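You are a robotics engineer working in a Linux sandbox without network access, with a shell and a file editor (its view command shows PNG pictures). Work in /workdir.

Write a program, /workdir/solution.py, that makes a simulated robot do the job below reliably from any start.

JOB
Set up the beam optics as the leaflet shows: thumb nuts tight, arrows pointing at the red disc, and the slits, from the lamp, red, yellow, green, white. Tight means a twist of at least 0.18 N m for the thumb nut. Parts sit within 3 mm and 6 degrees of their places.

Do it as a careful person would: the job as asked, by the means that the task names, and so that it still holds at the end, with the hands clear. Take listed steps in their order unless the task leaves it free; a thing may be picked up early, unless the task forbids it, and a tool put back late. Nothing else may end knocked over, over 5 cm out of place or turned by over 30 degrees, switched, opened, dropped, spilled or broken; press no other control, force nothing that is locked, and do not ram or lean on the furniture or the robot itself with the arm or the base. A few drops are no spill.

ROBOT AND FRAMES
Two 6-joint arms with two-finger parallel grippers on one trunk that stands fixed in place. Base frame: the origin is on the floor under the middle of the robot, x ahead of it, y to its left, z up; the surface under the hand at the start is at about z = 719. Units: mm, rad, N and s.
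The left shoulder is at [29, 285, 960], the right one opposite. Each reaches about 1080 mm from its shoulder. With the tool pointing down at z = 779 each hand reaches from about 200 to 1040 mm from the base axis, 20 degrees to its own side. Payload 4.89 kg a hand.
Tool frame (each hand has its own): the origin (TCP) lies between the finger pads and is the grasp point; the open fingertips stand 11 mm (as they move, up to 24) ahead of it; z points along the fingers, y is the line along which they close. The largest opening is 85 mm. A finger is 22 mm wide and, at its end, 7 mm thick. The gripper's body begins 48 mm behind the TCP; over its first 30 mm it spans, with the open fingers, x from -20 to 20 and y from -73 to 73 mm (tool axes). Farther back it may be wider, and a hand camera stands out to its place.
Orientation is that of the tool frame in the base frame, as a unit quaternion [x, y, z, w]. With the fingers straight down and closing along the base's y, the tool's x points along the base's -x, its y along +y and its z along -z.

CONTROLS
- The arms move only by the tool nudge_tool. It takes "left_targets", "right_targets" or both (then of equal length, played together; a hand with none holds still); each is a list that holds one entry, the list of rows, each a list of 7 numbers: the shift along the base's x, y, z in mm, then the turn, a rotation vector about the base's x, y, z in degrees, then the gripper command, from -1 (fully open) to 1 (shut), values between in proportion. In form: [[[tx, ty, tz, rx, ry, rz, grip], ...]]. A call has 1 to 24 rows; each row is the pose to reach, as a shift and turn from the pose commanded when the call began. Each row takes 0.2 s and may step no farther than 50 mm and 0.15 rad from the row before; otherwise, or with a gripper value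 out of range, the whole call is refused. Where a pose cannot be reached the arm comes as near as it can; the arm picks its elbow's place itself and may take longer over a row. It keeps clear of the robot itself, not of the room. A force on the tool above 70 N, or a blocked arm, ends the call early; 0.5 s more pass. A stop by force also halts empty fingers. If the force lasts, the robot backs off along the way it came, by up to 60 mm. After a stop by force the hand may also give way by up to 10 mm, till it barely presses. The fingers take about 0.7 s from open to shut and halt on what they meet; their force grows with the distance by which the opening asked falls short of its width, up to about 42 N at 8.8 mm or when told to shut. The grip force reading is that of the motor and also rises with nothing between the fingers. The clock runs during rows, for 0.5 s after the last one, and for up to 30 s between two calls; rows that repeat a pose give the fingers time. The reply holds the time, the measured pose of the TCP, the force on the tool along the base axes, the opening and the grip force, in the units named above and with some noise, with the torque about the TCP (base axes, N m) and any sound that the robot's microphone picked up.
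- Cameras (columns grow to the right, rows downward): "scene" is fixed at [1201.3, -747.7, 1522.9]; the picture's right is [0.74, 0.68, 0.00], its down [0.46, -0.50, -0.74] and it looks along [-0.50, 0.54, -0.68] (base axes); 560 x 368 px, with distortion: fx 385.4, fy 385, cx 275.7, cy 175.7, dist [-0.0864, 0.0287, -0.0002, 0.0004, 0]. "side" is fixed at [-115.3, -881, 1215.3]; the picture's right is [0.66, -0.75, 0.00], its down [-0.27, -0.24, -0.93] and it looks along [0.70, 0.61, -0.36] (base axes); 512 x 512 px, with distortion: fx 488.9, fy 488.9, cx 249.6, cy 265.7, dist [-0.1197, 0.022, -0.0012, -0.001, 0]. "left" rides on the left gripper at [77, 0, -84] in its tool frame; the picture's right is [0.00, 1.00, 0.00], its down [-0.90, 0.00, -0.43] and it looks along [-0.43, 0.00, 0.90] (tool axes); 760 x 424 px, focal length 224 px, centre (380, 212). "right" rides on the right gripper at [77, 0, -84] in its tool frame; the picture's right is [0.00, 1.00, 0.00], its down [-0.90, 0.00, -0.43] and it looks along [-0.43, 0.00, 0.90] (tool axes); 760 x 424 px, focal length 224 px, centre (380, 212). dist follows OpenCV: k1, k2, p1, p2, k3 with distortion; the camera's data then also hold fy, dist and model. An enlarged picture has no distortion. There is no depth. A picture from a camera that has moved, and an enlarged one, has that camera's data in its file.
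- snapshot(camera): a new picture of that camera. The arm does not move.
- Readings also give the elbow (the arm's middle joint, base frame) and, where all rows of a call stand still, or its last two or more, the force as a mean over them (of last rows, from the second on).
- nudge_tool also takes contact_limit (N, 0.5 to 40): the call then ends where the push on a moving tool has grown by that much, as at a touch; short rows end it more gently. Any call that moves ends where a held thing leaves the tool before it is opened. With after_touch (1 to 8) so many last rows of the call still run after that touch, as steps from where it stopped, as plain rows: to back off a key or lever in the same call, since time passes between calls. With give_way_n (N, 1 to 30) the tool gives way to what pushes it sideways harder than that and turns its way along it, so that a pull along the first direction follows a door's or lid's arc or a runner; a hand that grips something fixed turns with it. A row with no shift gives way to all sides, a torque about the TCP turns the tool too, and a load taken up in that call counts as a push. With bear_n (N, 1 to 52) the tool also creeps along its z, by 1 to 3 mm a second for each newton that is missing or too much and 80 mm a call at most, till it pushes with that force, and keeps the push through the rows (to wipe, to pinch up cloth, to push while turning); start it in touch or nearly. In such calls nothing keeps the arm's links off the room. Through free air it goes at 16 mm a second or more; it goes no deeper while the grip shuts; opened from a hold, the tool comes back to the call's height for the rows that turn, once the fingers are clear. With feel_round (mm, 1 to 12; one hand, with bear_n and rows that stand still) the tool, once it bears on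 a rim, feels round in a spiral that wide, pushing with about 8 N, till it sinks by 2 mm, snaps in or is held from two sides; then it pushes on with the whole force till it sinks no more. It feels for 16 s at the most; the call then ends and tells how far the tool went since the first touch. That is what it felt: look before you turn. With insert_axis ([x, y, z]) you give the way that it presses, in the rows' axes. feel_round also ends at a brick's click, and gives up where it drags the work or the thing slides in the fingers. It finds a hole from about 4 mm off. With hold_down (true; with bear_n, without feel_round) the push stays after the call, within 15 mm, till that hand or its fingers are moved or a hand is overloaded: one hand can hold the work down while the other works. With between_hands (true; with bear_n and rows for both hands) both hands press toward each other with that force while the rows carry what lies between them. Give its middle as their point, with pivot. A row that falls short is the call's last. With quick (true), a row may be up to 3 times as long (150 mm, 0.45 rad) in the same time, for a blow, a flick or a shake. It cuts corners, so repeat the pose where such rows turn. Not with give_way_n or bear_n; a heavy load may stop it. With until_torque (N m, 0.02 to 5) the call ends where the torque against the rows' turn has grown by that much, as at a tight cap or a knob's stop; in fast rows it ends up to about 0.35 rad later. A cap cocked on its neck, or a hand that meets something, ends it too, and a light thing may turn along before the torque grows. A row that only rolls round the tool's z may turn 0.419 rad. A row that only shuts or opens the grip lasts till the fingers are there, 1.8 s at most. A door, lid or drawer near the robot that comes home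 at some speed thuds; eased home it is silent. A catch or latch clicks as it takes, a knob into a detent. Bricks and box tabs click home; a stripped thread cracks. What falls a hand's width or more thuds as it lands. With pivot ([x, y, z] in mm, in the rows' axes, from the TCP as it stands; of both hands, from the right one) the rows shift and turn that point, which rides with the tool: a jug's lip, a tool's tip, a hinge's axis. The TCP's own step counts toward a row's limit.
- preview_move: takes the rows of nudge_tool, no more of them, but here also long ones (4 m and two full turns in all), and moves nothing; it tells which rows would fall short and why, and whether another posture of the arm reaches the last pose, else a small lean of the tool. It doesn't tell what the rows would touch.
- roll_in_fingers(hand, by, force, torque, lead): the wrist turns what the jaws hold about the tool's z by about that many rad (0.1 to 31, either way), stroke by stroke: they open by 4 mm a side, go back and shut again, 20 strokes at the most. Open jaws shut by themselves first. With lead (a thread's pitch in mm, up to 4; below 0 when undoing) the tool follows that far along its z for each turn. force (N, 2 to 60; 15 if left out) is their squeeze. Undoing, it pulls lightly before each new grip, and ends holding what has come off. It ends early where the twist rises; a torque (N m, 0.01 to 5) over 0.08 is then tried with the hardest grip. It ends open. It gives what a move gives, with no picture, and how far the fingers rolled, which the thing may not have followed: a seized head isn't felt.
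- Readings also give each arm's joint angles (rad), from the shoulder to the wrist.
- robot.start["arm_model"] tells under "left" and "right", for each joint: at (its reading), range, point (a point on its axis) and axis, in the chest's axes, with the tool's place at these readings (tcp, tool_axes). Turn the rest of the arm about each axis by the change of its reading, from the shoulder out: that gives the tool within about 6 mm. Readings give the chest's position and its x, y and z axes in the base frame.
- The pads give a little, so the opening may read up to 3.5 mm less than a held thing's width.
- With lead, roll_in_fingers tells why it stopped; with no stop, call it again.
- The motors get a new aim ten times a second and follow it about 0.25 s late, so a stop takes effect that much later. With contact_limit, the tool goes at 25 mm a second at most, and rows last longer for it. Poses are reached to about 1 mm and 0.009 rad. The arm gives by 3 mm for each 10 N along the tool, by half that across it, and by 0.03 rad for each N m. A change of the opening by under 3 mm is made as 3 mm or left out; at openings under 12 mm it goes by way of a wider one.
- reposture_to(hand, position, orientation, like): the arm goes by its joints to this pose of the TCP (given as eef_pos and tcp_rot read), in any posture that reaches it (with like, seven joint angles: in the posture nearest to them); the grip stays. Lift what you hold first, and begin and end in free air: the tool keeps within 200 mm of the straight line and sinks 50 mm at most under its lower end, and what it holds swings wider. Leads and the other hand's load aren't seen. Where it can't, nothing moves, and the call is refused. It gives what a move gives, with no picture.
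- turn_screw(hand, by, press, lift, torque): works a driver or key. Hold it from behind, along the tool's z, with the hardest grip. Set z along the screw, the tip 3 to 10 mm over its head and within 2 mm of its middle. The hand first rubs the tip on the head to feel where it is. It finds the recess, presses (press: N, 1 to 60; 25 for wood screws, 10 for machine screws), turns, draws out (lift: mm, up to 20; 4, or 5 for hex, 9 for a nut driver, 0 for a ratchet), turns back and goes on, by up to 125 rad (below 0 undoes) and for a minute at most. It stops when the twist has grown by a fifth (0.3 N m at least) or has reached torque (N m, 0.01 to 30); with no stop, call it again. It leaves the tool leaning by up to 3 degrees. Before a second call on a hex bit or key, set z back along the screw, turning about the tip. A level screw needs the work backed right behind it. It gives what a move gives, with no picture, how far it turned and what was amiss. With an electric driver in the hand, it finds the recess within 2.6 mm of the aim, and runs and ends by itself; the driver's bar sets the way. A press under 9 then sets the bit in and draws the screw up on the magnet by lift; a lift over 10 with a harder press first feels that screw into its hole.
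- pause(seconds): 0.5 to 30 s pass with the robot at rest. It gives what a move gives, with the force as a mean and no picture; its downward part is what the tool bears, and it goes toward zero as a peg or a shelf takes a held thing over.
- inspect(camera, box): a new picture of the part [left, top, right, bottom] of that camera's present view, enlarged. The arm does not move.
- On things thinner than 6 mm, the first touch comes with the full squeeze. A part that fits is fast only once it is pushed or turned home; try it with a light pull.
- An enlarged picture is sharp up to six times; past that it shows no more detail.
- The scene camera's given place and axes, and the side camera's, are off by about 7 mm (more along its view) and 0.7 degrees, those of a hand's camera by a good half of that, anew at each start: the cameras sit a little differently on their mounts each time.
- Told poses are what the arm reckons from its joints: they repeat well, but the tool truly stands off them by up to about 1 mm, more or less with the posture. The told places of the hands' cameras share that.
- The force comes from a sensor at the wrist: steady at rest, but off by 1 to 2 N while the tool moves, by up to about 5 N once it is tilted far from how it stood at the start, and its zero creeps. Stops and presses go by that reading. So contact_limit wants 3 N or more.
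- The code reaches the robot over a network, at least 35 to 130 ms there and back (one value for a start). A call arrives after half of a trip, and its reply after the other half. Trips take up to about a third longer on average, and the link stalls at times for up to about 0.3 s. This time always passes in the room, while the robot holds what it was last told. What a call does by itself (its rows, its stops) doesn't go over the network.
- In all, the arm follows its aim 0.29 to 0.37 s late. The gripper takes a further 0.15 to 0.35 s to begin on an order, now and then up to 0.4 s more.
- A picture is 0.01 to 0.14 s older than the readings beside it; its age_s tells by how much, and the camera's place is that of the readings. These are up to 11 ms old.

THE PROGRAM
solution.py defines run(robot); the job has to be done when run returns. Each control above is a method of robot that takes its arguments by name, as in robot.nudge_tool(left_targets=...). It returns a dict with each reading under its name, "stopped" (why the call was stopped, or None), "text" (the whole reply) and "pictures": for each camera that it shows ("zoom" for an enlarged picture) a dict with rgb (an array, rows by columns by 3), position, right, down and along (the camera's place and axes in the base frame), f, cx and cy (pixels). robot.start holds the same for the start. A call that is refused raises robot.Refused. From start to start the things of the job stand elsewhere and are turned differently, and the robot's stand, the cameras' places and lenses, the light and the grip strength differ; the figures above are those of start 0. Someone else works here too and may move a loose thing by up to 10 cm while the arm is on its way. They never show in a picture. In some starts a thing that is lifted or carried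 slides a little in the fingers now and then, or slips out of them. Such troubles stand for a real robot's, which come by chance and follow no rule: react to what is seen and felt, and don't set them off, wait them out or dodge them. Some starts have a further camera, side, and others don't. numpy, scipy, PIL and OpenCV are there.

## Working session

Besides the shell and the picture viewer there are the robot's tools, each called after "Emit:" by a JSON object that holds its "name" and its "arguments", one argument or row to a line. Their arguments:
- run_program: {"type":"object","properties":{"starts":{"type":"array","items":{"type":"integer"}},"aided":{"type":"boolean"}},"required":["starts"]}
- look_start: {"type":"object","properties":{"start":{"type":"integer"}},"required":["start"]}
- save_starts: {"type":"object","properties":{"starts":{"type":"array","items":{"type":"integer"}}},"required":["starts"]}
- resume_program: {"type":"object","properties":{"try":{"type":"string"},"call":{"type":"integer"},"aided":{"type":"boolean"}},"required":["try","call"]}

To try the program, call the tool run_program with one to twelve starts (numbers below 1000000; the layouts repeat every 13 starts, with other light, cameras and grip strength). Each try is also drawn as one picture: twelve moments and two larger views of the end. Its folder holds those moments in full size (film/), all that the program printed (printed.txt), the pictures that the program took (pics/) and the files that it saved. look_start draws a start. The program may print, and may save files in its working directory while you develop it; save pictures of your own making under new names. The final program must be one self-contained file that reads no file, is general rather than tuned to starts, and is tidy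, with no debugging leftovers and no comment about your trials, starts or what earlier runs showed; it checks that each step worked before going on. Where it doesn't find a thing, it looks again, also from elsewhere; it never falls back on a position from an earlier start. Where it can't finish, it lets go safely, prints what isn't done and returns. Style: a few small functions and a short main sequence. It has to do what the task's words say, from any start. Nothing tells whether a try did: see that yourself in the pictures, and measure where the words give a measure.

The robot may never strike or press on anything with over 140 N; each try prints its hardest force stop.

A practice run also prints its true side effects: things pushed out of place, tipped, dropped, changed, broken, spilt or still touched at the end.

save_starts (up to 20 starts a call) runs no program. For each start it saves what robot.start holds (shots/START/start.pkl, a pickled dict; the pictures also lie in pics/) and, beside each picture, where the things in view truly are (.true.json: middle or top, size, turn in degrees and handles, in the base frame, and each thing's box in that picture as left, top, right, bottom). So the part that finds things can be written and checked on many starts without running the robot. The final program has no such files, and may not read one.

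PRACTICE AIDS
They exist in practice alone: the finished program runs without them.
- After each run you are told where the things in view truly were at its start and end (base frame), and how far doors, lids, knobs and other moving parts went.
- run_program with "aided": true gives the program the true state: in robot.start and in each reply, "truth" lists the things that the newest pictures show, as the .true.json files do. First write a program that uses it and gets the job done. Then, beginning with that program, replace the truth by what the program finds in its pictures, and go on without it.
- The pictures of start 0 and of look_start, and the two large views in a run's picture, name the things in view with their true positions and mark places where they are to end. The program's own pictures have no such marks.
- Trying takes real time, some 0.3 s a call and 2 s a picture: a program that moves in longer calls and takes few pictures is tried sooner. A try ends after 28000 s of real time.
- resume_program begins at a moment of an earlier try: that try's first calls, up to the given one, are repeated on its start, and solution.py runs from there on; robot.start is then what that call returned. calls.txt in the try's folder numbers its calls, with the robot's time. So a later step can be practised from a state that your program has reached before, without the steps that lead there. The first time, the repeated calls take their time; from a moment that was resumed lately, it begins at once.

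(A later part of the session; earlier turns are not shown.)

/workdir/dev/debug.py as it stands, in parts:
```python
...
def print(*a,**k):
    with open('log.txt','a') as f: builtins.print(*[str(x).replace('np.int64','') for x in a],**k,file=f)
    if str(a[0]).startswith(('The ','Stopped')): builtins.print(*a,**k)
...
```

Emit:
{"name": "run_program", "arguments": {
  "starts": [2032,2033,2034,2035,2036,2042]
}}

```text
start 2032: the program ran to its end; ended at 1725 s after 717 calls; force stops 0; side effects: none; picture: runs/036_start2032/film.png
truly, at the start (base frame, mm): optics rail middle [779.0, -146.0, 736.0], turned -90.0 degrees; blue slit housing middle [618.0, 284.0, 746.0], turned 164.0 degrees; collimator block middle [593.0, -79.0, 737.0], turned -100.0 degrees; orange slit housing middle [486.0, -215.0, 736.0], turned -108.0 degrees; collimator block middle [608.0, -246.0, 721.0], turned 164.0 degrees; green slit card middle [550.0, -545.0, 721.0], turned 1.0 degrees; red slit card middle [503.0, -722.0, 717.0], turned 163.0 degrees; white slit card middle [495.0, -338.0, 717.0], turned 119.0 degrees; yellow slit card middle [398.0, -375.0, 717.0], turned -12.0 degrees; setting lamp middle [682.0, 198.0, 754.0], turned -178.0 degrees; light sensor middle [477.0, -639.0, 743.0], turned -95.0 degrees; sample table middle [963.0, -483.0, 724.0], turned -29.0 degrees; test disc middle [931.0, 151.0, 717.0], turned -14.0 degrees; thumb nut middle [660.0, 81.0, 722.0], turned -21.0 degrees; thumb nut middle [671.0, -216.0, 722.0], turned 171.0 degrees; parts board middle [574.0, 145.0, 715.0], turned -82.0 degrees
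truly, at the end (base frame, mm): optics rail middle [778.0, -146.0, 736.0], turned -90.0 degrees; blue slit housing middle [779.0, -14.0, 758.0], turned -90.0 degrees; collimator block middle [777.0, -333.0, 781.0], turned -91.0 degrees; orange slit housing middle [778.0, -277.0, 758.0], turned 89.0 degrees; collimator block middle [779.0, 41.0, 781.0], turned 90.0 degrees; green slit card middle [778.0, -274.0, 783.0], turned -91.0 degrees; red slit card middle [779.0, 11.0, 783.0], turned -90.0 degrees; white slit card middle [778.0, -302.0, 783.0], turned -91.0 degrees; yellow slit card middle [779.0, -17.0, 783.0], turned 90.0 degrees; setting lamp middle [780.0, 104.0, 768.0], turned -91.0 degrees; light sensor middle [777.0, -396.0, 768.0], turned 90.0 degrees; sample table middle [779.0, -145.0, 747.0], turned -3.0 degrees; test disc middle [778.0, -145.0, 763.0], turned -24.0 degrees; thumb nut middle [779.0, -69.0, 755.0], turned 125.0 degrees; thumb nut middle [778.0, -222.0, 755.0], turned -18.0 degrees; purple slit card middle [686.0, -674.0, 746.0], turned 6.0 degrees
The thumb nut of the blue housing stood 0.36 N m.
The thumb nut of the orange housing stood 0.33 N m.
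The green slit card: it was no longer there.
The beam optics are set up.

start 2033: the program ran to its end; ended at 2000 s after 899 calls; force stops 0; side effects: none; picture: runs/036_start2033/film.png
truly, at the start (base frame, mm): optics rail middle [907.0, 79.0, 743.0], turned -85.0 degrees; blue slit housing middle [759.0, 536.0, 743.0], turned 167.0 degrees; collimator block middle [979.0, 311.0, 744.0], turned -57.0 degrees; orange slit housing middle [521.0, -208.0, 743.0], turned 66.0 degrees; collimator block middle [668.0, -361.0, 744.0], turned 33.0 degrees; green slit card middle [1016.0, -362.0, 726.0], turned -122.0 degrees; red slit card middle [968.0, -470.0, 726.0], turned 33.0 degrees; white slit card middle [776.0, -363.0, 726.0], turned -146.0 degrees; yellow slit card middle [920.0, -501.0, 726.0], turned 94.0 degrees; setting lamp middle [737.0, 385.0, 755.0], turned -17.0 degrees; light sensor middle [880.0, -235.0, 767.0], turned -137.0 degrees; sample table middle [1109.0, -342.0, 732.0], turned 132.0 degrees; test disc middle [986.0, 451.0, 735.0], turned 174.0 degrees; thumb nut middle [684.0, 226.0, 741.0], turned -176.0 degrees; thumb nut middle [799.0, -102.0, 731.0], turned -168.0 degrees; parts board middle [680.0, 317.0, 725.0], turned -77.0 degrees
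truly, at the end (base frame, mm): optics rail middle [907.0, 79.0, 743.0], turned -85.0 degrees; blue slit housing middle [896.0, 200.0, 764.0], turned -85.0 degrees; collimator block middle [891.0, 252.0, 785.0], turned -84.0 degrees; orange slit housing middle [917.0, -42.0, 764.0], turned 95.0 degrees; collimator block middle [922.0, -93.0, 785.0], turned 95.0 degrees; green slit card middle [917.0, -39.0, 787.0], turned 95.0 degrees; red slit card middle [894.0, 224.0, 787.0], turned -85.0 degrees; white slit card middle [920.0, -65.0, 787.0], turned 95.0 degrees; yellow slit card middle [896.0, 198.0, 787.0], turned -85.0 degrees; setting lamp middle [886.0, 309.0, 773.0], turned -85.0 degrees; light sensor middle [927.0, -151.0, 773.0], turned 95.0 degrees; sample table middle [907.0, 79.0, 754.0], turned -64.0 degrees; test disc middle [906.0, 79.0, 768.0], turned 139.0 degrees; thumb nut middle [900.0, 150.0, 761.0], turned -161.0 degrees; thumb nut middle [913.0, 9.0, 761.0], turned -83.0 degrees
The thumb nut of the blue housing stood 0.32 N m.
The thumb nut of the orange housing stood 0.28 N m.
The sample table: it slipped out of the fingers.
The beam optics are set up.

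start 2034: the program ran to its end; ended at 2178 s after 944 calls; force stops 0; side effects: none; picture: runs/036_start2034/film.png
truly, at the start (base frame, mm): optics rail middle [912.0, 138.0, 739.0], turned -93.0 degrees; blue slit housing middle [744.0, 585.0, 748.0], turned -88.0 degrees; collimator block middle [778.0, 150.0, 740.0], turned 172.0 degrees; orange slit housing middle [656.0, -145.0, 750.0], turned -178.0 degrees; collimator block middle [833.0, 39.0, 740.0], turned 128.0 degrees; green slit card middle [558.0, -240.0, 722.0], turned 76.0 degrees; red slit card middle [993.0, -402.0, 722.0], turned 110.0 degrees; white slit card middle [685.0, -332.0, 722.0], turned 72.0 degrees; yellow slit card middle [1019.0, -321.0, 722.0], turned -119.0 degrees; setting lamp middle [808.0, 363.0, 746.0], turned -72.0 degrees; light sensor middle [602.0, -342.0, 746.0], turned 101.0 degrees; sample table middle [1018.0, -173.0, 728.0], turned 16.0 degrees; test disc middle [929.0, 469.0, 732.0], turned -176.0 degrees; thumb nut middle [692.0, 315.0, 737.0], turned 116.0 degrees; thumb nut middle [819.0, -134.0, 727.0], turned -24.0 degrees; parts board middle [713.0, 413.0, 721.0], turned -95.0 degrees
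truly, at the end (base frame, mm): optics rail middle [912.0, 138.0, 739.0], turned -93.0 degrees; blue slit housing middle [918.0, 255.0, 759.0], turned -93.0 degrees; collimator block middle [920.0, 305.0, 779.0], turned -93.0 degrees; orange slit housing middle [907.0, 19.0, 759.0], turned 87.0 degrees; collimator block middle [905.0, -30.0, 779.0], turned 87.0 degrees; green slit card middle [907.0, 22.0, 781.0], turned 87.0 degrees; red slit card middle [919.0, 278.0, 781.0], turned 87.0 degrees; white slit card middle [907.0, -3.0, 781.0], turned -92.0 degrees; yellow slit card middle [918.0, 253.0, 781.0], turned 87.0 degrees; setting lamp middle [923.0, 362.0, 768.0], turned -92.0 degrees; light sensor middle [902.0, -87.0, 768.0], turned 87.0 degrees; sample table middle [912.0, 137.0, 749.0], turned 58.0 degrees; test disc middle [912.0, 137.0, 763.0], turned 166.0 degrees; thumb nut middle [909.0, 69.0, 756.0], turned -163.0 degrees; thumb nut middle [916.0, 206.0, 756.0], turned -92.0 degrees
The thumb nut of the blue housing: it was no longer there.
The thumb nut of the blue housing stood 0.25 N m.
The thumb nut of the orange housing: it slipped out of the fingers.
The thumb nut of the orange housing stood 0.32 N m.
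The green slit card: it was not seen in the fingers.
The beam optics are set up.

start 2035: the program ran to its end; ended at 1996 s after 808 calls; force stops 0; side effects: none; picture: runs/036_start2035/film.png
truly, at the start (base frame, mm): optics rail middle [839.0, 64.0, 737.0], turned -82.0 degrees; blue slit housing middle [476.0, 316.0, 745.0], turned 51.0 degrees; collimator block middle [561.0, 444.0, 738.0], turned 46.0 degrees; orange slit housing middle [955.0, -434.0, 737.0], turned -82.0 degrees; collimator block middle [761.0, 35.0, 738.0], turned -96.0 degrees; green slit card middle [538.0, -235.0, 721.0], turned 119.0 degrees; red slit card middle [699.0, -510.0, 721.0], turned 3.0 degrees; white slit card middle [755.0, -44.0, 721.0], turned -17.0 degrees; yellow slit card middle [989.0, -177.0, 721.0], turned -116.0 degrees; setting lamp middle [718.0, 560.0, 744.0], turned 32.0 degrees; light sensor middle [641.0, -265.0, 755.0], turned 24.0 degrees; sample table middle [759.0, -345.0, 728.0], turned -43.0 degrees; test disc middle [867.0, 470.0, 726.0], turned 67.0 degrees; thumb nut middle [624.0, 207.0, 736.0], turned 9.0 degrees; thumb nut middle [633.0, -21.0, 727.0], turned 4.0 degrees; parts board middle [671.0, -197.0, 720.0], turned -88.0 degrees
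truly, at the end (base frame, mm): optics rail middle [839.0, 63.0, 737.0], turned -82.0 degrees; blue slit housing middle [823.0, 177.0, 757.0], turned -83.0 degrees; collimator block middle [817.0, 226.0, 777.0], turned 97.0 degrees; orange slit housing middle [854.0, -51.0, 757.0], turned 98.0 degrees; collimator block middle [860.0, -99.0, 777.0], turned -82.0 degrees; green slit card middle [854.0, -48.0, 778.0], turned -82.0 degrees; red slit card middle [821.0, 199.0, 778.0], turned 97.0 degrees; white slit card middle [857.0, -72.0, 778.0], turned -82.0 degrees; yellow slit card middle [824.0, 175.0, 778.0], turned 97.0 degrees; setting lamp middle [810.0, 280.0, 765.0], turned -83.0 degrees; light sensor middle [868.0, -153.0, 765.0], turned 98.0 degrees; sample table middle [839.0, 63.0, 747.0], turned 136.0 degrees; test disc middle [838.0, 63.0, 761.0], turned 48.0 degrees; thumb nut middle [830.0, 130.0, 754.0], turned 36.0 degrees; thumb nut middle [847.0, -3.0, 754.0], turned -29.0 degrees
The blue housing: it was no longer there.
The thumb nut of the blue housing stood 0.35 N m.
The thumb nut of the orange housing stood 0.35 N m.
The red disc: it slipped out of the fingers.
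The beam optics are set up.

start 2036: the program ran to its end; ended at 1835 s after 778 calls; force stops 0; side effects: none; picture: runs/036_start2036/film.png
truly, at the start (base frame, mm): optics rail middle [898.0, -108.0, 743.0], turned -90.0 degrees; blue slit housing middle [680.0, -39.0, 743.0], turned -9.0 degrees; collimator block middle [816.0, -174.0, 744.0], turned -52.0 degrees; orange slit housing middle [719.0, -422.0, 753.0], turned -155.0 degrees; collimator block middle [648.0, 77.0, 744.0], turned 17.0 degrees; green slit card middle [694.0, -655.0, 724.0], turned 143.0 degrees; red slit card middle [809.0, -280.0, 728.0], turned -120.0 degrees; white slit card middle [998.0, -612.0, 724.0], turned 171.0 degrees; yellow slit card middle [603.0, -620.0, 724.0], turned 79.0 degrees; setting lamp middle [906.0, 256.0, 761.0], turned 37.0 degrees; light sensor middle [904.0, -509.0, 768.0], turned 31.0 degrees; sample table middle [553.0, -515.0, 731.0], turned 79.0 degrees; test disc middle [935.0, 357.0, 724.0], turned -158.0 degrees; thumb nut middle [784.0, -25.0, 730.0], turned -97.0 degrees; thumb nut middle [674.0, -123.0, 730.0], turned 102.0 degrees; parts board middle [736.0, 189.0, 723.0], turned -89.0 degrees
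truly, at the end (base frame, mm): optics rail middle [896.0, -108.0, 743.0], turned -90.0 degrees; blue slit housing middle [896.0, 21.0, 765.0], turned -90.0 degrees; collimator block middle [896.0, -292.0, 787.0], turned -90.0 degrees; orange slit housing middle [896.0, -237.0, 765.0], turned 90.0 degrees; collimator block middle [895.0, 76.0, 787.0], turned 90.0 degrees; green slit card middle [896.0, -234.0, 789.0], turned 90.0 degrees; red slit card middle [896.0, 46.0, 789.0], turned 90.0 degrees; white slit card middle [896.0, -262.0, 789.0], turned 90.0 degrees; yellow slit card middle [896.0, 19.0, 789.0], turned 90.0 degrees; setting lamp middle [896.0, 138.0, 775.0], turned -90.0 degrees; light sensor middle [896.0, -354.0, 775.0], turned 90.0 degrees; sample table middle [895.0, -108.0, 754.0], turned 121.0 degrees; test disc middle [895.0, -108.0, 769.0], turned -159.0 degrees; thumb nut middle [896.0, -183.0, 762.0], turned -58.0 degrees; thumb nut middle [895.0, -33.0, 762.0], turned 175.0 degrees
The thumb nut of the blue housing stood 0.33 N m.
The thumb nut of the orange housing stood 0.39 N m.
The yellow slit card: it slipped out of the fingers.
The beam optics are set up.

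start 2042: the program ran to its end; ended at 1924 s after 846 calls; force stops 0; side effects: none; picture: runs/036_start2042/film.png
truly, at the start (base frame, mm): optics rail middle [871.0, 178.0, 735.0], turned -83.0 degrees; blue slit housing middle [539.0, 391.0, 736.0], turned -126.0 degrees; collimator block middle [619.0, 136.0, 736.0], turned -67.0 degrees; orange slit housing middle [639.0, -14.0, 741.0], turned 111.0 degrees; collimator block middle [807.0, 50.0, 736.0], turned 31.0 degrees; green slit card middle [932.0, -367.0, 718.0], turned 179.0 degrees; red slit card middle [944.0, -283.0, 718.0], turned -150.0 degrees; white slit card middle [638.0, -256.0, 722.0], turned -30.0 degrees; yellow slit card middle [506.0, -228.0, 718.0], turned -28.0 degrees; setting lamp middle [836.0, 645.0, 742.0], turned 60.0 degrees; light sensor middle [790.0, -54.0, 742.0], turned 148.0 degrees; sample table middle [1019.0, -48.0, 724.0], turned 60.0 degrees; test disc middle [972.0, 514.0, 727.0], turned 108.0 degrees; thumb nut middle [704.0, 262.0, 733.0], turned 7.0 degrees; thumb nut middle [736.0, 157.0, 723.0], turned 137.0 degrees; parts board middle [708.0, -106.0, 717.0], turned -95.0 degrees
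truly, at the end (base frame, mm): optics rail middle [868.0, 178.0, 735.0], turned -84.0 degrees; blue slit housing middle [856.0, 295.0, 756.0], turned -84.0 degrees; collimator block middle [851.0, 345.0, 776.0], turned -84.0 degrees; orange slit housing middle [881.0, 59.0, 756.0], turned 96.0 degrees; collimator block middle [887.0, 10.0, 776.0], turned 96.0 degrees; green slit card middle [881.0, 62.0, 778.0], turned -84.0 degrees; red slit card middle [854.0, 318.0, 778.0], turned 96.0 degrees; white slit card middle [884.0, 37.0, 778.0], turned -84.0 degrees; yellow slit card middle [856.0, 293.0, 778.0], turned 96.0 degrees; setting lamp middle [845.0, 401.0, 764.0], turned -84.0 degrees; light sensor middle [893.0, -46.0, 764.0], turned 96.0 degrees; sample table middle [868.0, 178.0, 746.0], turned 57.0 degrees; test disc middle [868.0, 178.0, 759.0], turned 114.0 degrees; thumb nut middle [876.0, 109.0, 753.0], turned 94.0 degrees; thumb nut middle [861.0, 246.0, 753.0], turned -34.0 degrees
The thumb nut of the blue housing stood 0.27 N m.
The thumb nut of the orange housing stood 0.25 N m.
The thumb nut of the orange housing stood 0.26 N m.
The yellow slit card: it slipped out of the fingers.
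The beam optics are set up.
```

```bash
cd /workdir; cat > dev/check.py <<'E'
"""rows: start, then x y z yaw of rail, blue, coll, orange, coll, green, red, white, yellow, lamp, sensor, table, disc, nut, nut"""
import numpy as np
X=np.array([-123.5,175.7,123.5,175.7,121,-147,147,-121,-235,235,0,0,72,72]); H=np.array([21.3,42.5,21.3,42.5,44.4,44.4,44.4,44.4,30.5,30.5,10.9,25.2,18.3,18.3])
for l in open('/workdir/dev/ends.txt'):
    n,*v=map(float,l.replace(',',' ').split()); v=np.reshape(v,(15,4)); r,p=v[0],v[1:]
    a=np.arctan2(*(p[9]-p[8])[1::-1]); assert abs(np.degrees(a)-r[3])<1
    d=p[:,:3]-r[:3]; x=d[:,0]*np.cos(a)+d[:,1]*np.sin(a); y=-d[:,0]*np.sin(a)+d[:,1]*np.cos(a); w=X.copy()
    for i,j in((1,3),(12,13)): w[i if x[i]<x[j] else j]*=-1
    s=x@w/(w@w); e=np.sqrt((x-s*w)**2+y**2+(d[:,2]-s*H)**2); t=p[:10,3]-r[3]-[0,0,180,0,0,0,0,0,0,180]; m=np.array([360,180,360,180,180,180,180,180,360,360])
    print(int(n),'scale %.3f worst place %.1f mm, worst turn %.0f deg'%(s,e.max(),abs((t+m/2)%m-m/2).max()))
E
cat > dev/ends.txt <<'E'
2032 778 -146 736 -90,779 -14 758 -90,777 -333 781 -91,778 -277 758 89,779 41 781 90,778 -274 783 -91,779 11 783 -90,778 -302 783 -91,779 -17 783 90,780 104 768 -91,777 -396 768 90,779 -145 747 0,778 -145 763 0,779 -69 755 0,778 -222 755 0
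2033 907 79 743 -85,896 200 764 -85,891 252 785 -84,917 -42 764 95,922 -93 785 95,917 -39 787 95,894 224 787 -85,920 -65 787 95,896 198 787 -85,886 309 773 -85,927 -151 773 95,907 79 754 0,906 79 768 0,900 150 761 0,913 9 761 0
2034 912 138 739 -93,918 255 759 -93,920 305 779 -93,907 19 759 87,905 -30 779 87,907 22 781 87,919 278 781 87,907 -3 781 -92,918 253 781 87,923 362 768 -92,902 -87 768 87,912 137 749 0,912 137 763 0,909 69 756 0,916 206 756 0
2035 839 63 737 -82,823 177 757 -83,817 226 777 97,854 -51 757 98,860 -99 777 -82,854 -48 778 -82,821 199 778 97,857 -72 778 -82,824 175 778 97,810 280 765 -83,868 -153 765 98,839 63 747 0,838 63 761 0,830 130 754 0,847 -3 754 0
2036 896 -108 743 -90,896 21 765 -90,896 -292 787 -90,896 -237 765 90,895 76 787 90,896 -234 789 90,896 46 789 90,896 -262 789 90,896 19 789 90,896 138 775 -90,896 -354 775 90,895 -108 754 0,895 -108 769 0,896 -183 762 0,895 -33 762 0
2042 868 178 735 -84,856 295 756 -84,851 345 776 -84,881 59 756 96,887 10 776 96,881 62 778 -84,854 318 778 96,884 37 778 -84,856 293 778 96,845 401 764 -84,893 -46 764 96,868 178 746 0,868 178 759 0,876 109 753 0,861 246 753 0
E
python dev/check.py; cmp solution.py final_v4.py
```

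```text
2032 scale 1.064 worst place 1.5 mm, worst turn 1 deg
2033 scale 0.984 worst place 1.0 mm, worst turn 1 deg
2034 scale 0.956 worst place 1.8 mm, worst turn 1 deg
2035 scale 0.931 worst place 1.1 mm, worst turn 1 deg
2036 scale 1.046 worst place 1.1 mm, worst turn 0 deg
2042 scale 0.959 worst place 1.5 mm, worst turn 0 deg
```

Emit:
{"name": "run_program", "arguments": {
  "starts": [2037,2038,2039,2040,2041,2043]
}}

```text
start 2037: the program ran to its end; ended at 1890 s after 794 calls; force stops 0; side effects: none; picture: runs/037_start2037/film.png
truly, at the start (base frame, mm): optics rail middle [865.0, 136.0, 743.0], turned -88.0 degrees; blue slit housing middle [609.0, 379.0, 753.0], turned -42.0 degrees; collimator block middle [732.0, 232.0, 744.0], turned 130.0 degrees; orange slit housing middle [678.0, -259.0, 753.0], turned 110.0 degrees; collimator block middle [677.0, 160.0, 744.0], turned 88.0 degrees; green slit card middle [578.0, -180.0, 726.0], turned 86.0 degrees; red slit card middle [757.0, -462.0, 726.0], turned -167.0 degrees; white slit card middle [601.0, -373.0, 726.0], turned -129.0 degrees; yellow slit card middle [494.0, -200.0, 726.0], turned 22.0 degrees; setting lamp middle [936.0, 598.0, 750.0], turned -153.0 degrees; light sensor middle [791.0, -23.0, 750.0], turned -118.0 degrees; sample table middle [1091.0, -221.0, 732.0], turned -128.0 degrees; test disc middle [1057.0, 408.0, 726.0], turned -108.0 degrees; thumb nut middle [755.0, 313.0, 731.0], turned 72.0 degrees; thumb nut middle [737.0, 129.0, 731.0], turned -55.0 degrees; parts board middle [611.0, 386.0, 725.0], turned -100.0 degrees
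truly, at the end (base frame, mm): optics rail middle [865.0, 136.0, 743.0], turned -88.0 degrees; blue slit housing middle [862.0, 252.0, 763.0], turned -88.0 degrees; collimator block middle [870.0, -31.0, 783.0], turned 92.0 degrees; orange slit housing middle [869.0, 19.0, 763.0], turned 92.0 degrees; collimator block middle [860.0, 302.0, 783.0], turned 92.0 degrees; green slit card middle [869.0, 21.0, 785.0], turned -88.0 degrees; red slit card middle [861.0, 275.0, 785.0], turned 92.0 degrees; white slit card middle [869.0, -4.0, 785.0], turned 92.0 degrees; yellow slit card middle [862.0, 250.0, 785.0], turned 92.0 degrees; setting lamp middle [859.0, 358.0, 771.0], turned -88.0 degrees; light sensor middle [872.0, -86.0, 771.0], turned 92.0 degrees; sample table middle [865.0, 136.0, 753.0], turned -150.0 degrees; test disc middle [865.0, 136.0, 767.0], turned -71.0 degrees; thumb nut middle [863.0, 204.0, 760.0], turned -4.0 degrees; thumb nut middle [867.0, 68.0, 760.0], turned 160.0 degrees; parts board middle [611.0, 385.0, 725.0], turned -100.0 degrees
The thumb nut of the blue housing stood 0.30 N m.
The thumb nut of the orange housing stood 0.31 N m.
The sensor: the fingers did not close on it.
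The beam optics are set up.

start 2038: the program ran to its end; ended at 2450 s after 1012 calls; force stops 0; side effects: none; picture: runs/037_start2038/film.png
truly, at the start (base frame, mm): optics rail middle [886.0, 104.0, 744.0], turned -87.0 degrees; blue slit housing middle [503.0, 286.0, 745.0], turned 110.0 degrees; collimator block middle [853.0, 429.0, 755.0], turned 71.0 degrees; orange slit housing middle [650.0, 110.0, 745.0], turned -142.0 degrees; collimator block middle [696.0, -264.0, 756.0], turned -18.0 degrees; green slit card middle [823.0, -454.0, 726.0], turned -160.0 degrees; red slit card middle [762.0, -321.0, 726.0], turned -79.0 degrees; white slit card middle [524.0, -327.0, 726.0], turned 115.0 degrees; yellow slit card middle [1035.0, -203.0, 726.0], turned -12.0 degrees; setting lamp middle [770.0, 571.0, 752.0], turned -121.0 degrees; light sensor middle [822.0, -128.0, 743.0], turned 165.0 degrees; sample table middle [963.0, -364.0, 733.0], turned 176.0 degrees; test disc middle [1029.0, 443.0, 726.0], turned 130.0 degrees; thumb nut middle [603.0, 484.0, 741.0], turned -43.0 degrees; thumb nut middle [777.0, -115.0, 731.0], turned -79.0 degrees; parts board middle [673.0, -153.0, 725.0], turned -71.0 degrees
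truly, at the end (base frame, mm): optics rail middle [886.0, 104.0, 744.0], turned -87.0 degrees; blue slit housing middle [879.0, 231.0, 766.0], turned -87.0 degrees; collimator block middle [896.0, -76.0, 788.0], turned 94.0 degrees; orange slit housing middle [893.0, -22.0, 766.0], turned 93.0 degrees; collimator block middle [876.0, 285.0, 788.0], turned 93.0 degrees; green slit card middle [893.0, -20.0, 790.0], turned 93.0 degrees; red slit card middle [878.0, 255.0, 790.0], turned 93.0 degrees; white slit card middle [894.0, -46.0, 790.0], turned 93.0 degrees; yellow slit card middle [880.0, 229.0, 790.0], turned 93.0 degrees; setting lamp middle [873.0, 346.0, 776.0], turned -87.0 degrees; light sensor middle [899.0, -138.0, 776.0], turned 93.0 degrees; sample table middle [886.0, 104.0, 756.0], turned -146.0 degrees; test disc middle [886.0, 105.0, 770.0], turned 124.0 degrees; thumb nut middle [890.0, 30.0, 763.0], turned -114.0 degrees; thumb nut middle [882.0, 178.0, 763.0], turned 48.0 degrees; parts board middle [648.0, 417.0, 725.0], turned -84.0 degrees
The blue housing: it was no longer there.
The thumb nut of the blue housing stood 0.31 N m.
The thumb nut of the orange housing: it slipped out of the fingers.
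The thumb nut of the orange housing stood 0.33 N m.
The sensor: it did not go in.
The beam optics are set up.

start 2039: the program ran to its end; ended at 1874 s after 842 calls; force stops 0; side effects: none; picture: runs/037_start2039/film.png
truly, at the start (base frame, mm): optics rail middle [888.0, 38.0, 744.0], turned -85.0 degrees; blue slit housing middle [717.0, 20.0, 744.0], turned 102.0 degrees; collimator block middle [775.0, 70.0, 745.0], turned -156.0 degrees; orange slit housing middle [555.0, -161.0, 744.0], turned 73.0 degrees; collimator block middle [795.0, -81.0, 745.0], turned -110.0 degrees; green slit card middle [572.0, -444.0, 726.0], turned -101.0 degrees; red slit card middle [529.0, -309.0, 726.0], turned 180.0 degrees; white slit card middle [1020.0, -352.0, 726.0], turned -102.0 degrees; yellow slit card middle [905.0, -395.0, 726.0], turned -65.0 degrees; setting lamp middle [782.0, 359.0, 752.0], turned 89.0 degrees; light sensor middle [785.0, -266.0, 758.0], turned 66.0 degrees; sample table middle [1048.0, -220.0, 733.0], turned -162.0 degrees; test disc middle [911.0, 398.0, 736.0], turned 4.0 degrees; thumb nut middle [677.0, 239.0, 741.0], turned 66.0 degrees; thumb nut middle [635.0, -2.0, 731.0], turned -106.0 degrees; parts board middle [640.0, 270.0, 725.0], turned -74.0 degrees
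truly, at the end (base frame, mm): optics rail middle [887.0, 38.0, 744.0], turned -85.0 degrees; blue slit housing middle [877.0, 166.0, 766.0], turned -85.0 degrees; collimator block middle [872.0, 219.0, 788.0], turned -85.0 degrees; orange slit housing middle [898.0, -89.0, 766.0], turned 95.0 degrees; collimator block middle [903.0, -142.0, 788.0], turned -85.0 degrees; green slit card middle [898.0, -86.0, 790.0], turned 95.0 degrees; red slit card middle [874.0, 190.0, 790.0], turned 95.0 degrees; white slit card middle [900.0, -113.0, 790.0], turned -85.0 degrees; yellow slit card middle [877.0, 163.0, 790.0], turned 95.0 degrees; setting lamp middle [867.0, 280.0, 775.0], turned -85.0 degrees; light sensor middle [908.0, -203.0, 775.0], turned 95.0 degrees; sample table middle [887.0, 38.0, 755.0], turned -171.0 degrees; test disc middle [887.0, 38.0, 770.0], turned -7.0 degrees; thumb nut middle [893.0, -35.0, 763.0], turned 115.0 degrees; thumb nut middle [881.0, 112.0, 763.0], turned 13.0 degrees
The thumb nut of the blue housing stood 0.34 N m.
The thumb nut of the orange housing stood 0.35 N m.
The yellow slit card: it slipped out of the fingers.
The beam optics are set up.

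start 2040: the program ran to its end; ended at 1832 s after 754 calls; force stops 0; side effects: none; picture: runs/037_start2040/film.png
truly, at the start (base frame, mm): optics rail middle [875.0, 104.0, 738.0], turned -85.0 degrees; blue slit housing middle [594.0, 454.0, 749.0], turned -128.0 degrees; collimator block middle [621.0, 113.0, 740.0], turned -15.0 degrees; orange slit housing middle [698.0, -344.0, 749.0], turned 3.0 degrees; collimator block middle [803.0, -53.0, 740.0], turned -33.0 degrees; green slit card middle [879.0, -342.0, 719.0], turned 10.0 degrees; red slit card middle [975.0, -397.0, 719.0], turned 27.0 degrees; white slit card middle [624.0, -479.0, 719.0], turned -168.0 degrees; yellow slit card middle [573.0, -409.0, 719.0], turned 45.0 degrees; setting lamp middle [853.0, 457.0, 757.0], turned 72.0 degrees; light sensor middle [695.0, -207.0, 757.0], turned 166.0 degrees; sample table middle [1083.0, -304.0, 726.0], turned -64.0 degrees; test disc middle [811.0, 564.0, 719.0], turned -80.0 degrees; thumb nut middle [781.0, 170.0, 725.0], turned 103.0 degrees; thumb nut middle [632.0, -5.0, 725.0], turned -45.0 degrees; parts board middle [728.0, -201.0, 718.0], turned -85.0 degrees
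truly, at the end (base frame, mm): optics rail middle [875.0, 104.0, 738.0], turned -85.0 degrees; blue slit housing middle [863.0, 237.0, 761.0], turned -84.0 degrees; collimator block middle [893.0, -83.0, 784.0], turned -85.0 degrees; orange slit housing middle [888.0, -28.0, 761.0], turned 96.0 degrees; collimator block middle [857.0, 292.0, 784.0], turned -85.0 degrees; green slit card middle [887.0, -25.0, 786.0], turned -84.0 degrees; red slit card middle [860.0, 262.0, 786.0], turned 96.0 degrees; white slit card middle [890.0, -53.0, 786.0], turned 96.0 degrees; yellow slit card middle [863.0, 234.0, 786.0], turned -84.0 degrees; setting lamp middle [852.0, 355.0, 771.0], turned -85.0 degrees; light sensor middle [899.0, -147.0, 771.0], turned 95.0 degrees; sample table middle [875.0, 104.0, 750.0], turned -39.0 degrees; test disc middle [875.0, 104.0, 765.0], turned -104.0 degrees; thumb nut middle [868.0, 181.0, 758.0], turned -31.0 degrees; thumb nut middle [882.0, 27.0, 758.0], turned -115.0 degrees
The thumb nut of the blue housing stood 0.35 N m.
The thumb nut of the orange housing stood 0.33 N m.
The beam optics are set up.

start 2041: the program ran to its end; ended at 1773 s after 755 calls; force stops 0; side effects: none; picture: runs/037_start2041/film.png
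truly, at the start (base frame, mm): optics rail middle [799.0, -132.0, 741.0], turned -96.0 degrees; blue slit housing middle [623.0, -20.0, 742.0], turned 90.0 degrees; collimator block middle [750.0, 350.0, 729.0], turned 22.0 degrees; orange slit housing middle [426.0, -337.0, 742.0], turned -68.0 degrees; collimator block middle [703.0, 3.0, 743.0], turned 162.0 degrees; green slit card middle [613.0, -651.0, 725.0], turned -33.0 degrees; red slit card middle [917.0, -415.0, 725.0], turned -61.0 degrees; white slit card middle [699.0, -335.0, 725.0], turned -106.0 degrees; yellow slit card middle [766.0, -581.0, 725.0], turned 135.0 degrees; setting lamp middle [820.0, 386.0, 748.0], turned -131.0 degrees; light sensor middle [581.0, -163.0, 748.0], turned -63.0 degrees; sample table middle [702.0, -262.0, 731.0], turned -91.0 degrees; test disc middle [918.0, 342.0, 725.0], turned -37.0 degrees; thumb nut middle [781.0, 226.0, 730.0], turned -17.0 degrees; thumb nut middle [548.0, -380.0, 730.0], turned 21.0 degrees; parts board middle [602.0, -376.0, 725.0], turned -95.0 degrees
truly, at the end (base frame, mm): optics rail middle [799.0, -132.0, 741.0], turned -96.0 degrees; blue slit housing middle [811.0, -16.0, 762.0], turned -96.0 degrees; collimator block middle [817.0, 32.0, 781.0], turned -96.0 degrees; orange slit housing middle [786.0, -248.0, 762.0], turned 84.0 degrees; collimator block middle [781.0, -297.0, 781.0], turned 84.0 degrees; green slit card middle [786.0, -246.0, 783.0], turned -96.0 degrees; red slit card middle [814.0, 6.0, 783.0], turned 84.0 degrees; white slit card middle [783.0, -270.0, 783.0], turned -96.0 degrees; yellow slit card middle [811.0, -19.0, 783.0], turned 83.0 degrees; setting lamp middle [823.0, 88.0, 770.0], turned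 -96.0 degrees; light sensor middle [775.0, -351.0, 770.0], turned 84.0 degrees; sample table middle [798.0, -132.0, 752.0], turned -73.0 degrees; test disc middle [798.0, -131.0, 765.0], turned -70.0 degrees; thumb nut middle [791.0, -199.0, 759.0], turned 52.0 degrees; thumb nut middle [806.0, -64.0, 759.0], turned -140.0 degrees; purple slit card middle [636.0, -587.0, 750.0], turned -6.0 degrees
The thumb nut of the blue housing stood 0.33 N m.
The thumb nut of the orange housing stood 0.33 N m.
The beam optics are set up.

start 2043: the program ran to its end; ended at 1894 s after 775 calls; force stops 0; side effects: none; picture: runs/037_start2043/film.png
truly, at the start (base frame, mm): optics rail middle [742.0, -126.0, 735.0], turned -93.0 degrees; blue slit housing middle [664.0, 247.0, 746.0], turned 99.0 degrees; collimator block middle [834.0, 155.0, 737.0], turned 11.0 degrees; orange slit housing middle [596.0, -226.0, 741.0], turned -175.0 degrees; collimator block middle [451.0, -267.0, 737.0], turned -169.0 degrees; green slit card middle [481.0, -644.0, 717.0], turned -117.0 degrees; red slit card middle [487.0, -340.0, 720.0], turned 41.0 degrees; white slit card middle [842.0, -404.0, 717.0], turned -172.0 degrees; yellow slit card middle [489.0, -435.0, 720.0], turned 12.0 degrees; setting lamp middle [772.0, 311.0, 743.0], turned -86.0 degrees; light sensor middle [854.0, -525.0, 743.0], turned 87.0 degrees; sample table middle [932.0, -529.0, 724.0], turned -9.0 degrees; test disc middle [924.0, 294.0, 717.0], turned 45.0 degrees; thumb nut middle [585.0, 53.0, 732.0], turned 25.0 degrees; thumb nut middle [647.0, -349.0, 723.0], turned 177.0 degrees; parts board middle [743.0, 223.0, 716.0], turned -91.0 degrees
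truly, at the end (base frame, mm): optics rail middle [742.0, -126.0, 735.0], turned -93.0 degrees; blue slit housing middle [749.0, 2.0, 757.0], turned -94.0 degrees; collimator block middle [752.0, 55.0, 779.0], turned 86.0 degrees; orange slit housing middle [734.0, -253.0, 757.0], turned 86.0 degrees; collimator block middle [731.0, -307.0, 779.0], turned -94.0 degrees; green slit card middle [734.0, -251.0, 781.0], turned -94.0 degrees; red slit card middle [751.0, 25.0, 781.0], turned 86.0 degrees; white slit card middle [733.0, -277.0, 781.0], turned -93.0 degrees; yellow slit card middle [749.0, -1.0, 781.0], turned 86.0 degrees; setting lamp middle [756.0, 116.0, 767.0], turned -93.0 degrees; light sensor middle [728.0, -367.0, 767.0], turned 86.0 degrees; sample table middle [741.0, -126.0, 747.0], turned -121.0 degrees; test disc middle [741.0, -125.0, 762.0], turned 27.0 degrees; thumb nut middle [746.0, -52.0, 754.0], turned -5.0 degrees; thumb nut middle [737.0, -200.0, 754.0], turned -171.0 degrees; purple slit card middle [650.0, -662.0, 745.0], turned -11.0 degrees
The thumb nut of the blue housing stood 0.33 N m.
The thumb nut of the orange housing: it was no longer there.
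The thumb nut of the orange housing stood 0.34 N m.
The sample table: it slipped out of the fingers.
The beam optics are set up.
```

```bash
cd /workdir && cmp solution.py final_v4.py && echo same && wc -l solution.py && python3 -m py_compile solution.py && grep -nE "open\(|pickle|truth|np\.load|imread|imwrite" solution.py; ls; ls -dt */ | head; cat dev/check.py; echo; tail -n 30 dev/ends.txt
```

```text
same
1560 solution.py
__pycache__
data
dev
dev_bak1
dev_bak2
dev_bak3
dev_bak4
dev_bak5
final_v1.py
final_v2.py
final_v3.py
final_v4.py
pics
runs
shots
showtruth.py
solution.py
start0
__pycache__/
runs/
dev/
dev_bak5/
dev_bak4/
dev_bak3/
shots/
dev_bak2/
dev_bak1/
data/
"""rows: start, then x y z yaw of rail, blue, coll, orange, coll, green, red, white, yellow, lamp, sensor, table, disc, nut, nut"""
import numpy as np
X=np.array([-123.5,175.7,123.5,175.7,121,-147,147,-121,-235,235,0,0,72,72]); H=np.array([21.3,42.5,21.3,42.5,44.4,44.4,44.4,44.4,30.5,30.5,10.9,25.2,18.3,18.3])
for l in open('/workdir/dev/ends.txt'):
    n,*v=map(float,l.replace(',',' ').split()); v=np.reshape(v,(15,4)); r,p=v[0],v[1:]
    a=np.arctan2(*(p[9]-p[8])[1::-1]); assert abs(np.degrees(a)-r[3])<1
    d=p[:,:3]-r[:3]; x=d[:,0]*np.cos(a)+d[:,1]*np.sin(a); y=-d[:,0]*np.sin(a)+d[:,1]*np.cos(a); w=X.copy()
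    for i,j in((1,3),(12,13)): w[i if x[i]<x[j] else j]*=-1
    s=x@w/(w@w); e=np.sqrt((x-s*w)**2+y**2+(d[:,2]-s*H)**2); t=p[:10,3]-r[3]-[0,0,180,0,0,0,0,0,0,180]; m=np.array([360,180,360,180,180,180,180,180,360,360])
    print(int(n),'scale %.3f worst place %.1f mm, worst turn %.0f deg'%(s,e.max(),abs((t+m/2)%m-m/2).max()))

2032 778 -146 736 -90,779 -14 758 -90,777 -333 781 -91,778 -277 758 89,779 41 781 90,778 -274 783 -91,779 11 783 -90,778 -302 783 -91,779 -17 783 90,780 104 768 -91,777 -396 768 90,779 -145 747 0,778 -145 763 0,779 -69 755 0,778 -222 755 0
2033 907 79 743 -85,896 200 764 -85,891 252 785 -84,917 -42 764 95,922 -93 785 95,917 -39 787 95,894 224 787 -85,920 -65 787 95,896 198 787 -85,886 309 773 -85,927 -151 773 95,907 79 754 0,906 79 768 0,900 150 761 0,913 9 761 0
2034 912 138 739 -93,918 255 759 -93,920 305 779 -93,907 19 759 87,905 -30 779 87,907 22 781 87,919 278 781 87,907 -3 781 -92,918 253 781 87,923 362 768 -92,902 -87 768 87,912 137 749 0,912 137 763 0,909 69 756 0,916 206 756 0
2035 839 63 737 -82,823 177 757 -83,817 226 777 97,854 -51 757 98,860 -99 777 -82,854 -48 778 -82,821 199 778 97,857 -72 778 -82,824 175 778 97,810 280 765 -83,868 -153 765 98,839 63 747 0,838 63 761 0,830 130 754 0,847 -3 754 0
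2036 896 -108 743 -90,896 21 765 -90,896 -292 787 -90,896 -237 765 90,895 76 787 90,896 -234 789 90,896 46 789 90,896 -262 789 90,896 19 789 90,896 138 775 -90,896 -354 775 90,895 -108 754 0,895 -108 769 0,896 -183 762 0,895 -33 762 0
2042 868 178 735 -84,856 295 756 -84,851 345 776 -84,881 59 756 96,887 10 776 96,881 62 778 -84,854 318 778 96,884 37 778 -84,856 293 778 96,845 401 764 -84,893 -46 764 96,868 178 746 0,868 178 759 0,876 109 753 0,861 246 753 0
```

```bash
cd /workdir && find . -maxdepth 3 \( -path '*036*' -o -path '*037*' \) -not -path './shots/*' | head -80
```

```text
./data/rail0/036_zoom.json
./data/rail0/036_zoom.png
./runs/015_start0/d037_red_slit_card.jpg
./runs/015_start0/d036_red_slit_card.jpg
./runs/029_start106/d037_ex_yellow_slit_ca.jpg
./runs/029_start106/d036_free.jpg
./runs/019_start58/d037_ex_collimator_of_.jpg
./runs/019_start58/d036_ex_collimator_of_.jpg
./runs/037_start2037
./runs/037_start2037/film
./runs/037_start2037/calls.txt
./runs/037_start2037/solution.py
./runs/037_start2037/printed.txt
./runs/037_start2037/pics
./runs/037_start2037/film.png
./runs/037_start2040
./runs/037_start2040/film
./runs/037_start2040/calls.txt
./runs/037_start2040/solution.py
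./runs/037_start2040/printed.txt
./runs/037_start2040/pics
./runs/037_start2040/film.png
./runs/021_start78/d037_ex_collimator_of_.jpg
./runs/021_start78/d036_ex_collimator_of_.jpg
./runs/036_start2034
./runs/036_start2034/film
./runs/036_start2034/calls.txt
./runs/036_start2034/solution.py
./runs/036_start2034/printed.txt
./runs/036_start2034/pics
./runs/036_start2034/film.png
./runs/018_start55/d037_ex_white_slit_car.jpg
./runs/018_start55/d036_ex_yellow_slit_ca.jpg
./runs/020_start69/d036_ex_red_slit_card.jpg
./runs/020_start69/d037_ex_yellow_slit_ca.jpg
./runs/019_start65/d037_ex_collimator_of_.jpg
./runs/019_start65/d036_ex_collimator_of_.jpg
./runs/037_start2043
./runs/037_start2043/film
./runs/037_start2043/calls.txt
./runs/037_start2043/solution.py
./runs/037_start2043/printed.txt
./runs/037_start2043/pics
./runs/037_start2043/film.png
./runs/020_start66/d036_collimator_of_.jpg
./runs/020_start66/d037_collimator_of_.jpg
./runs/019_start61/d036_ex_collimator_of_.jpg
./runs/019_start61/d037_ex_red_slit_card.jpg
./runs/021_start82/d036_ex_white_slit_car.jpg
./runs/021_start82/d037_white_slit_car.jpg
./runs/027_start99/d037_ex_yellow_slit_ca.jpg
./runs/027_start99/d036_yellow_slit_ca.jpg
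./runs/029_start101/d036_red_slit_card.jpg
./runs/029_start101/d037_ex_red_slit_card.jpg
./runs/017_start50/d036_ex_yellow_slit_ca.jpg
./runs/017_start50/d037_yellow_slit_ca.jpg
./runs/029_start103/d036_ex_yellow_slit_ca.jpg
./runs/029_start103/d037_yellow_slit_ca.jpg
./runs/029_start109/d036_ex_yellow_slit_ca.jpg
./runs/029_start109/d037_yellow_slit_ca.jpg
./runs/036_start2036
./runs/036_start2036/film
./runs/036_start2036/calls.txt
./runs/036_start2036/solution.py
./runs/036_start2036/printed.txt
./runs/036_start2036/pics
./runs/036_start2036/film.png
./runs/018_start56/d036_white_slit_car.jpg
./runs/018_start56/d037_white_slit_car.jpg
./runs/029_start110/d037_ex_yellow_slit_ca.jpg
./runs/029_start110/d036_free.jpg
./runs/020_start77/d037_ex_thumb_nut_of_t.jpg
./runs/020_start77/d036_thumb_nut_of_t.jpg
./runs/029_start102/d037_ex_white_slit_car.jpg
./runs/029_start102/d036_ex_yellow_slit_ca.jpg
./runs/018_start59/d036_red_slit_card.jpg
./runs/018_start59/d037_ex_red_slit_card.jpg
./runs/037_start2039
./runs/037_start2039/film
./runs/037_start2039/calls.txt
```

```bash
cd /workdir && for d in runs/036_* runs/037_*; do echo "== $d $(cmp -s $d/solution.py solution.py && echo same-file)"; cat $d/printed.txt | cut -c1-220 | tail -n 14; done; ls runs/037_start2038/film
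```

```text
== runs/036_start2032 same-file
The thumb nut of the blue housing stood 0.36 N m.
The thumb nut of the orange housing stood 0.33 N m.
The green slit card: it was no longer there.
The beam optics are set up.
== runs/036_start2033 same-file
The thumb nut of the blue housing stood 0.32 N m.
The thumb nut of the orange housing stood 0.28 N m.
The sample table: it slipped out of the fingers.
The beam optics are set up.
== runs/036_start2034 same-file
The thumb nut of the blue housing: it was no longer there.
The thumb nut of the blue housing stood 0.25 N m.
The thumb nut of the orange housing: it slipped out of the fingers.
The thumb nut of the orange housing stood 0.32 N m.
The green slit card: it was not seen in the fingers.
The beam optics are set up.
== runs/036_start2035 same-file
The blue housing: it was no longer there.
The thumb nut of the blue housing stood 0.35 N m.
The thumb nut of the orange housing stood 0.35 N m.
The red disc: it slipped out of the fingers.
The beam optics are set up.
== runs/036_start2036 same-file
The thumb nut of the blue housing stood 0.33 N m.
The thumb nut of the orange housing stood 0.39 N m.
The yellow slit card: it slipped out of the fingers.
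The beam optics are set up.
== runs/036_start2042 same-file
The thumb nut of the blue housing stood 0.27 N m.
The thumb nut of the orange housing stood 0.25 N m.
The thumb nut of the orange housing stood 0.26 N m.
The yellow slit card: it slipped out of the fingers.
The beam optics are set up.
== runs/037_start2037 same-file
The thumb nut of the blue housing stood 0.30 N m.
The thumb nut of the orange housing stood 0.31 N m.
The sensor: the fingers did not close on it.
The beam optics are set up.
== runs/037_start2038 same-file
The blue housing: it was no longer there.
The thumb nut of the blue housing stood 0.31 N m.
The thumb nut of the orange housing: it slipped out of the fingers.
The thumb nut of the orange housing stood 0.33 N m.
The sensor: it did not go in.
The beam optics are set up.
== runs/037_start2039 same-file
The thumb nut of the blue housing stood 0.34 N m.
The thumb nut of the orange housing stood 0.35 N m.
The yellow slit card: it slipped out of the fingers.
The beam optics are set up.
== runs/037_start2040 same-file
The thumb nut of the blue housing stood 0.35 N m.
The thumb nut of the orange housing stood 0.33 N m.
The beam optics are set up.
== runs/037_start2041 same-file
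The thumb nut of the blue housing stood 0.33 N m.
The thumb nut of the orange housing stood 0.33 N m.
The beam optics are set up.
== runs/037_start2043 same-file
The thumb nut of the blue housing stood 0.33 N m.
The thumb nut of the orange housing: it was no longer there.
The thumb nut of the orange housing stood 0.34 N m.
The sample table: it slipped out of the fingers.
The beam optics are set up.
00_0s.png
01_65s.png
02_128s.png
03_250s.png
04_388s.png
05_604s.png
06_836s.png
07_1091s.png
08_1349s.png
09_1663s.png
10_2053s.png
11_2450s.png
```

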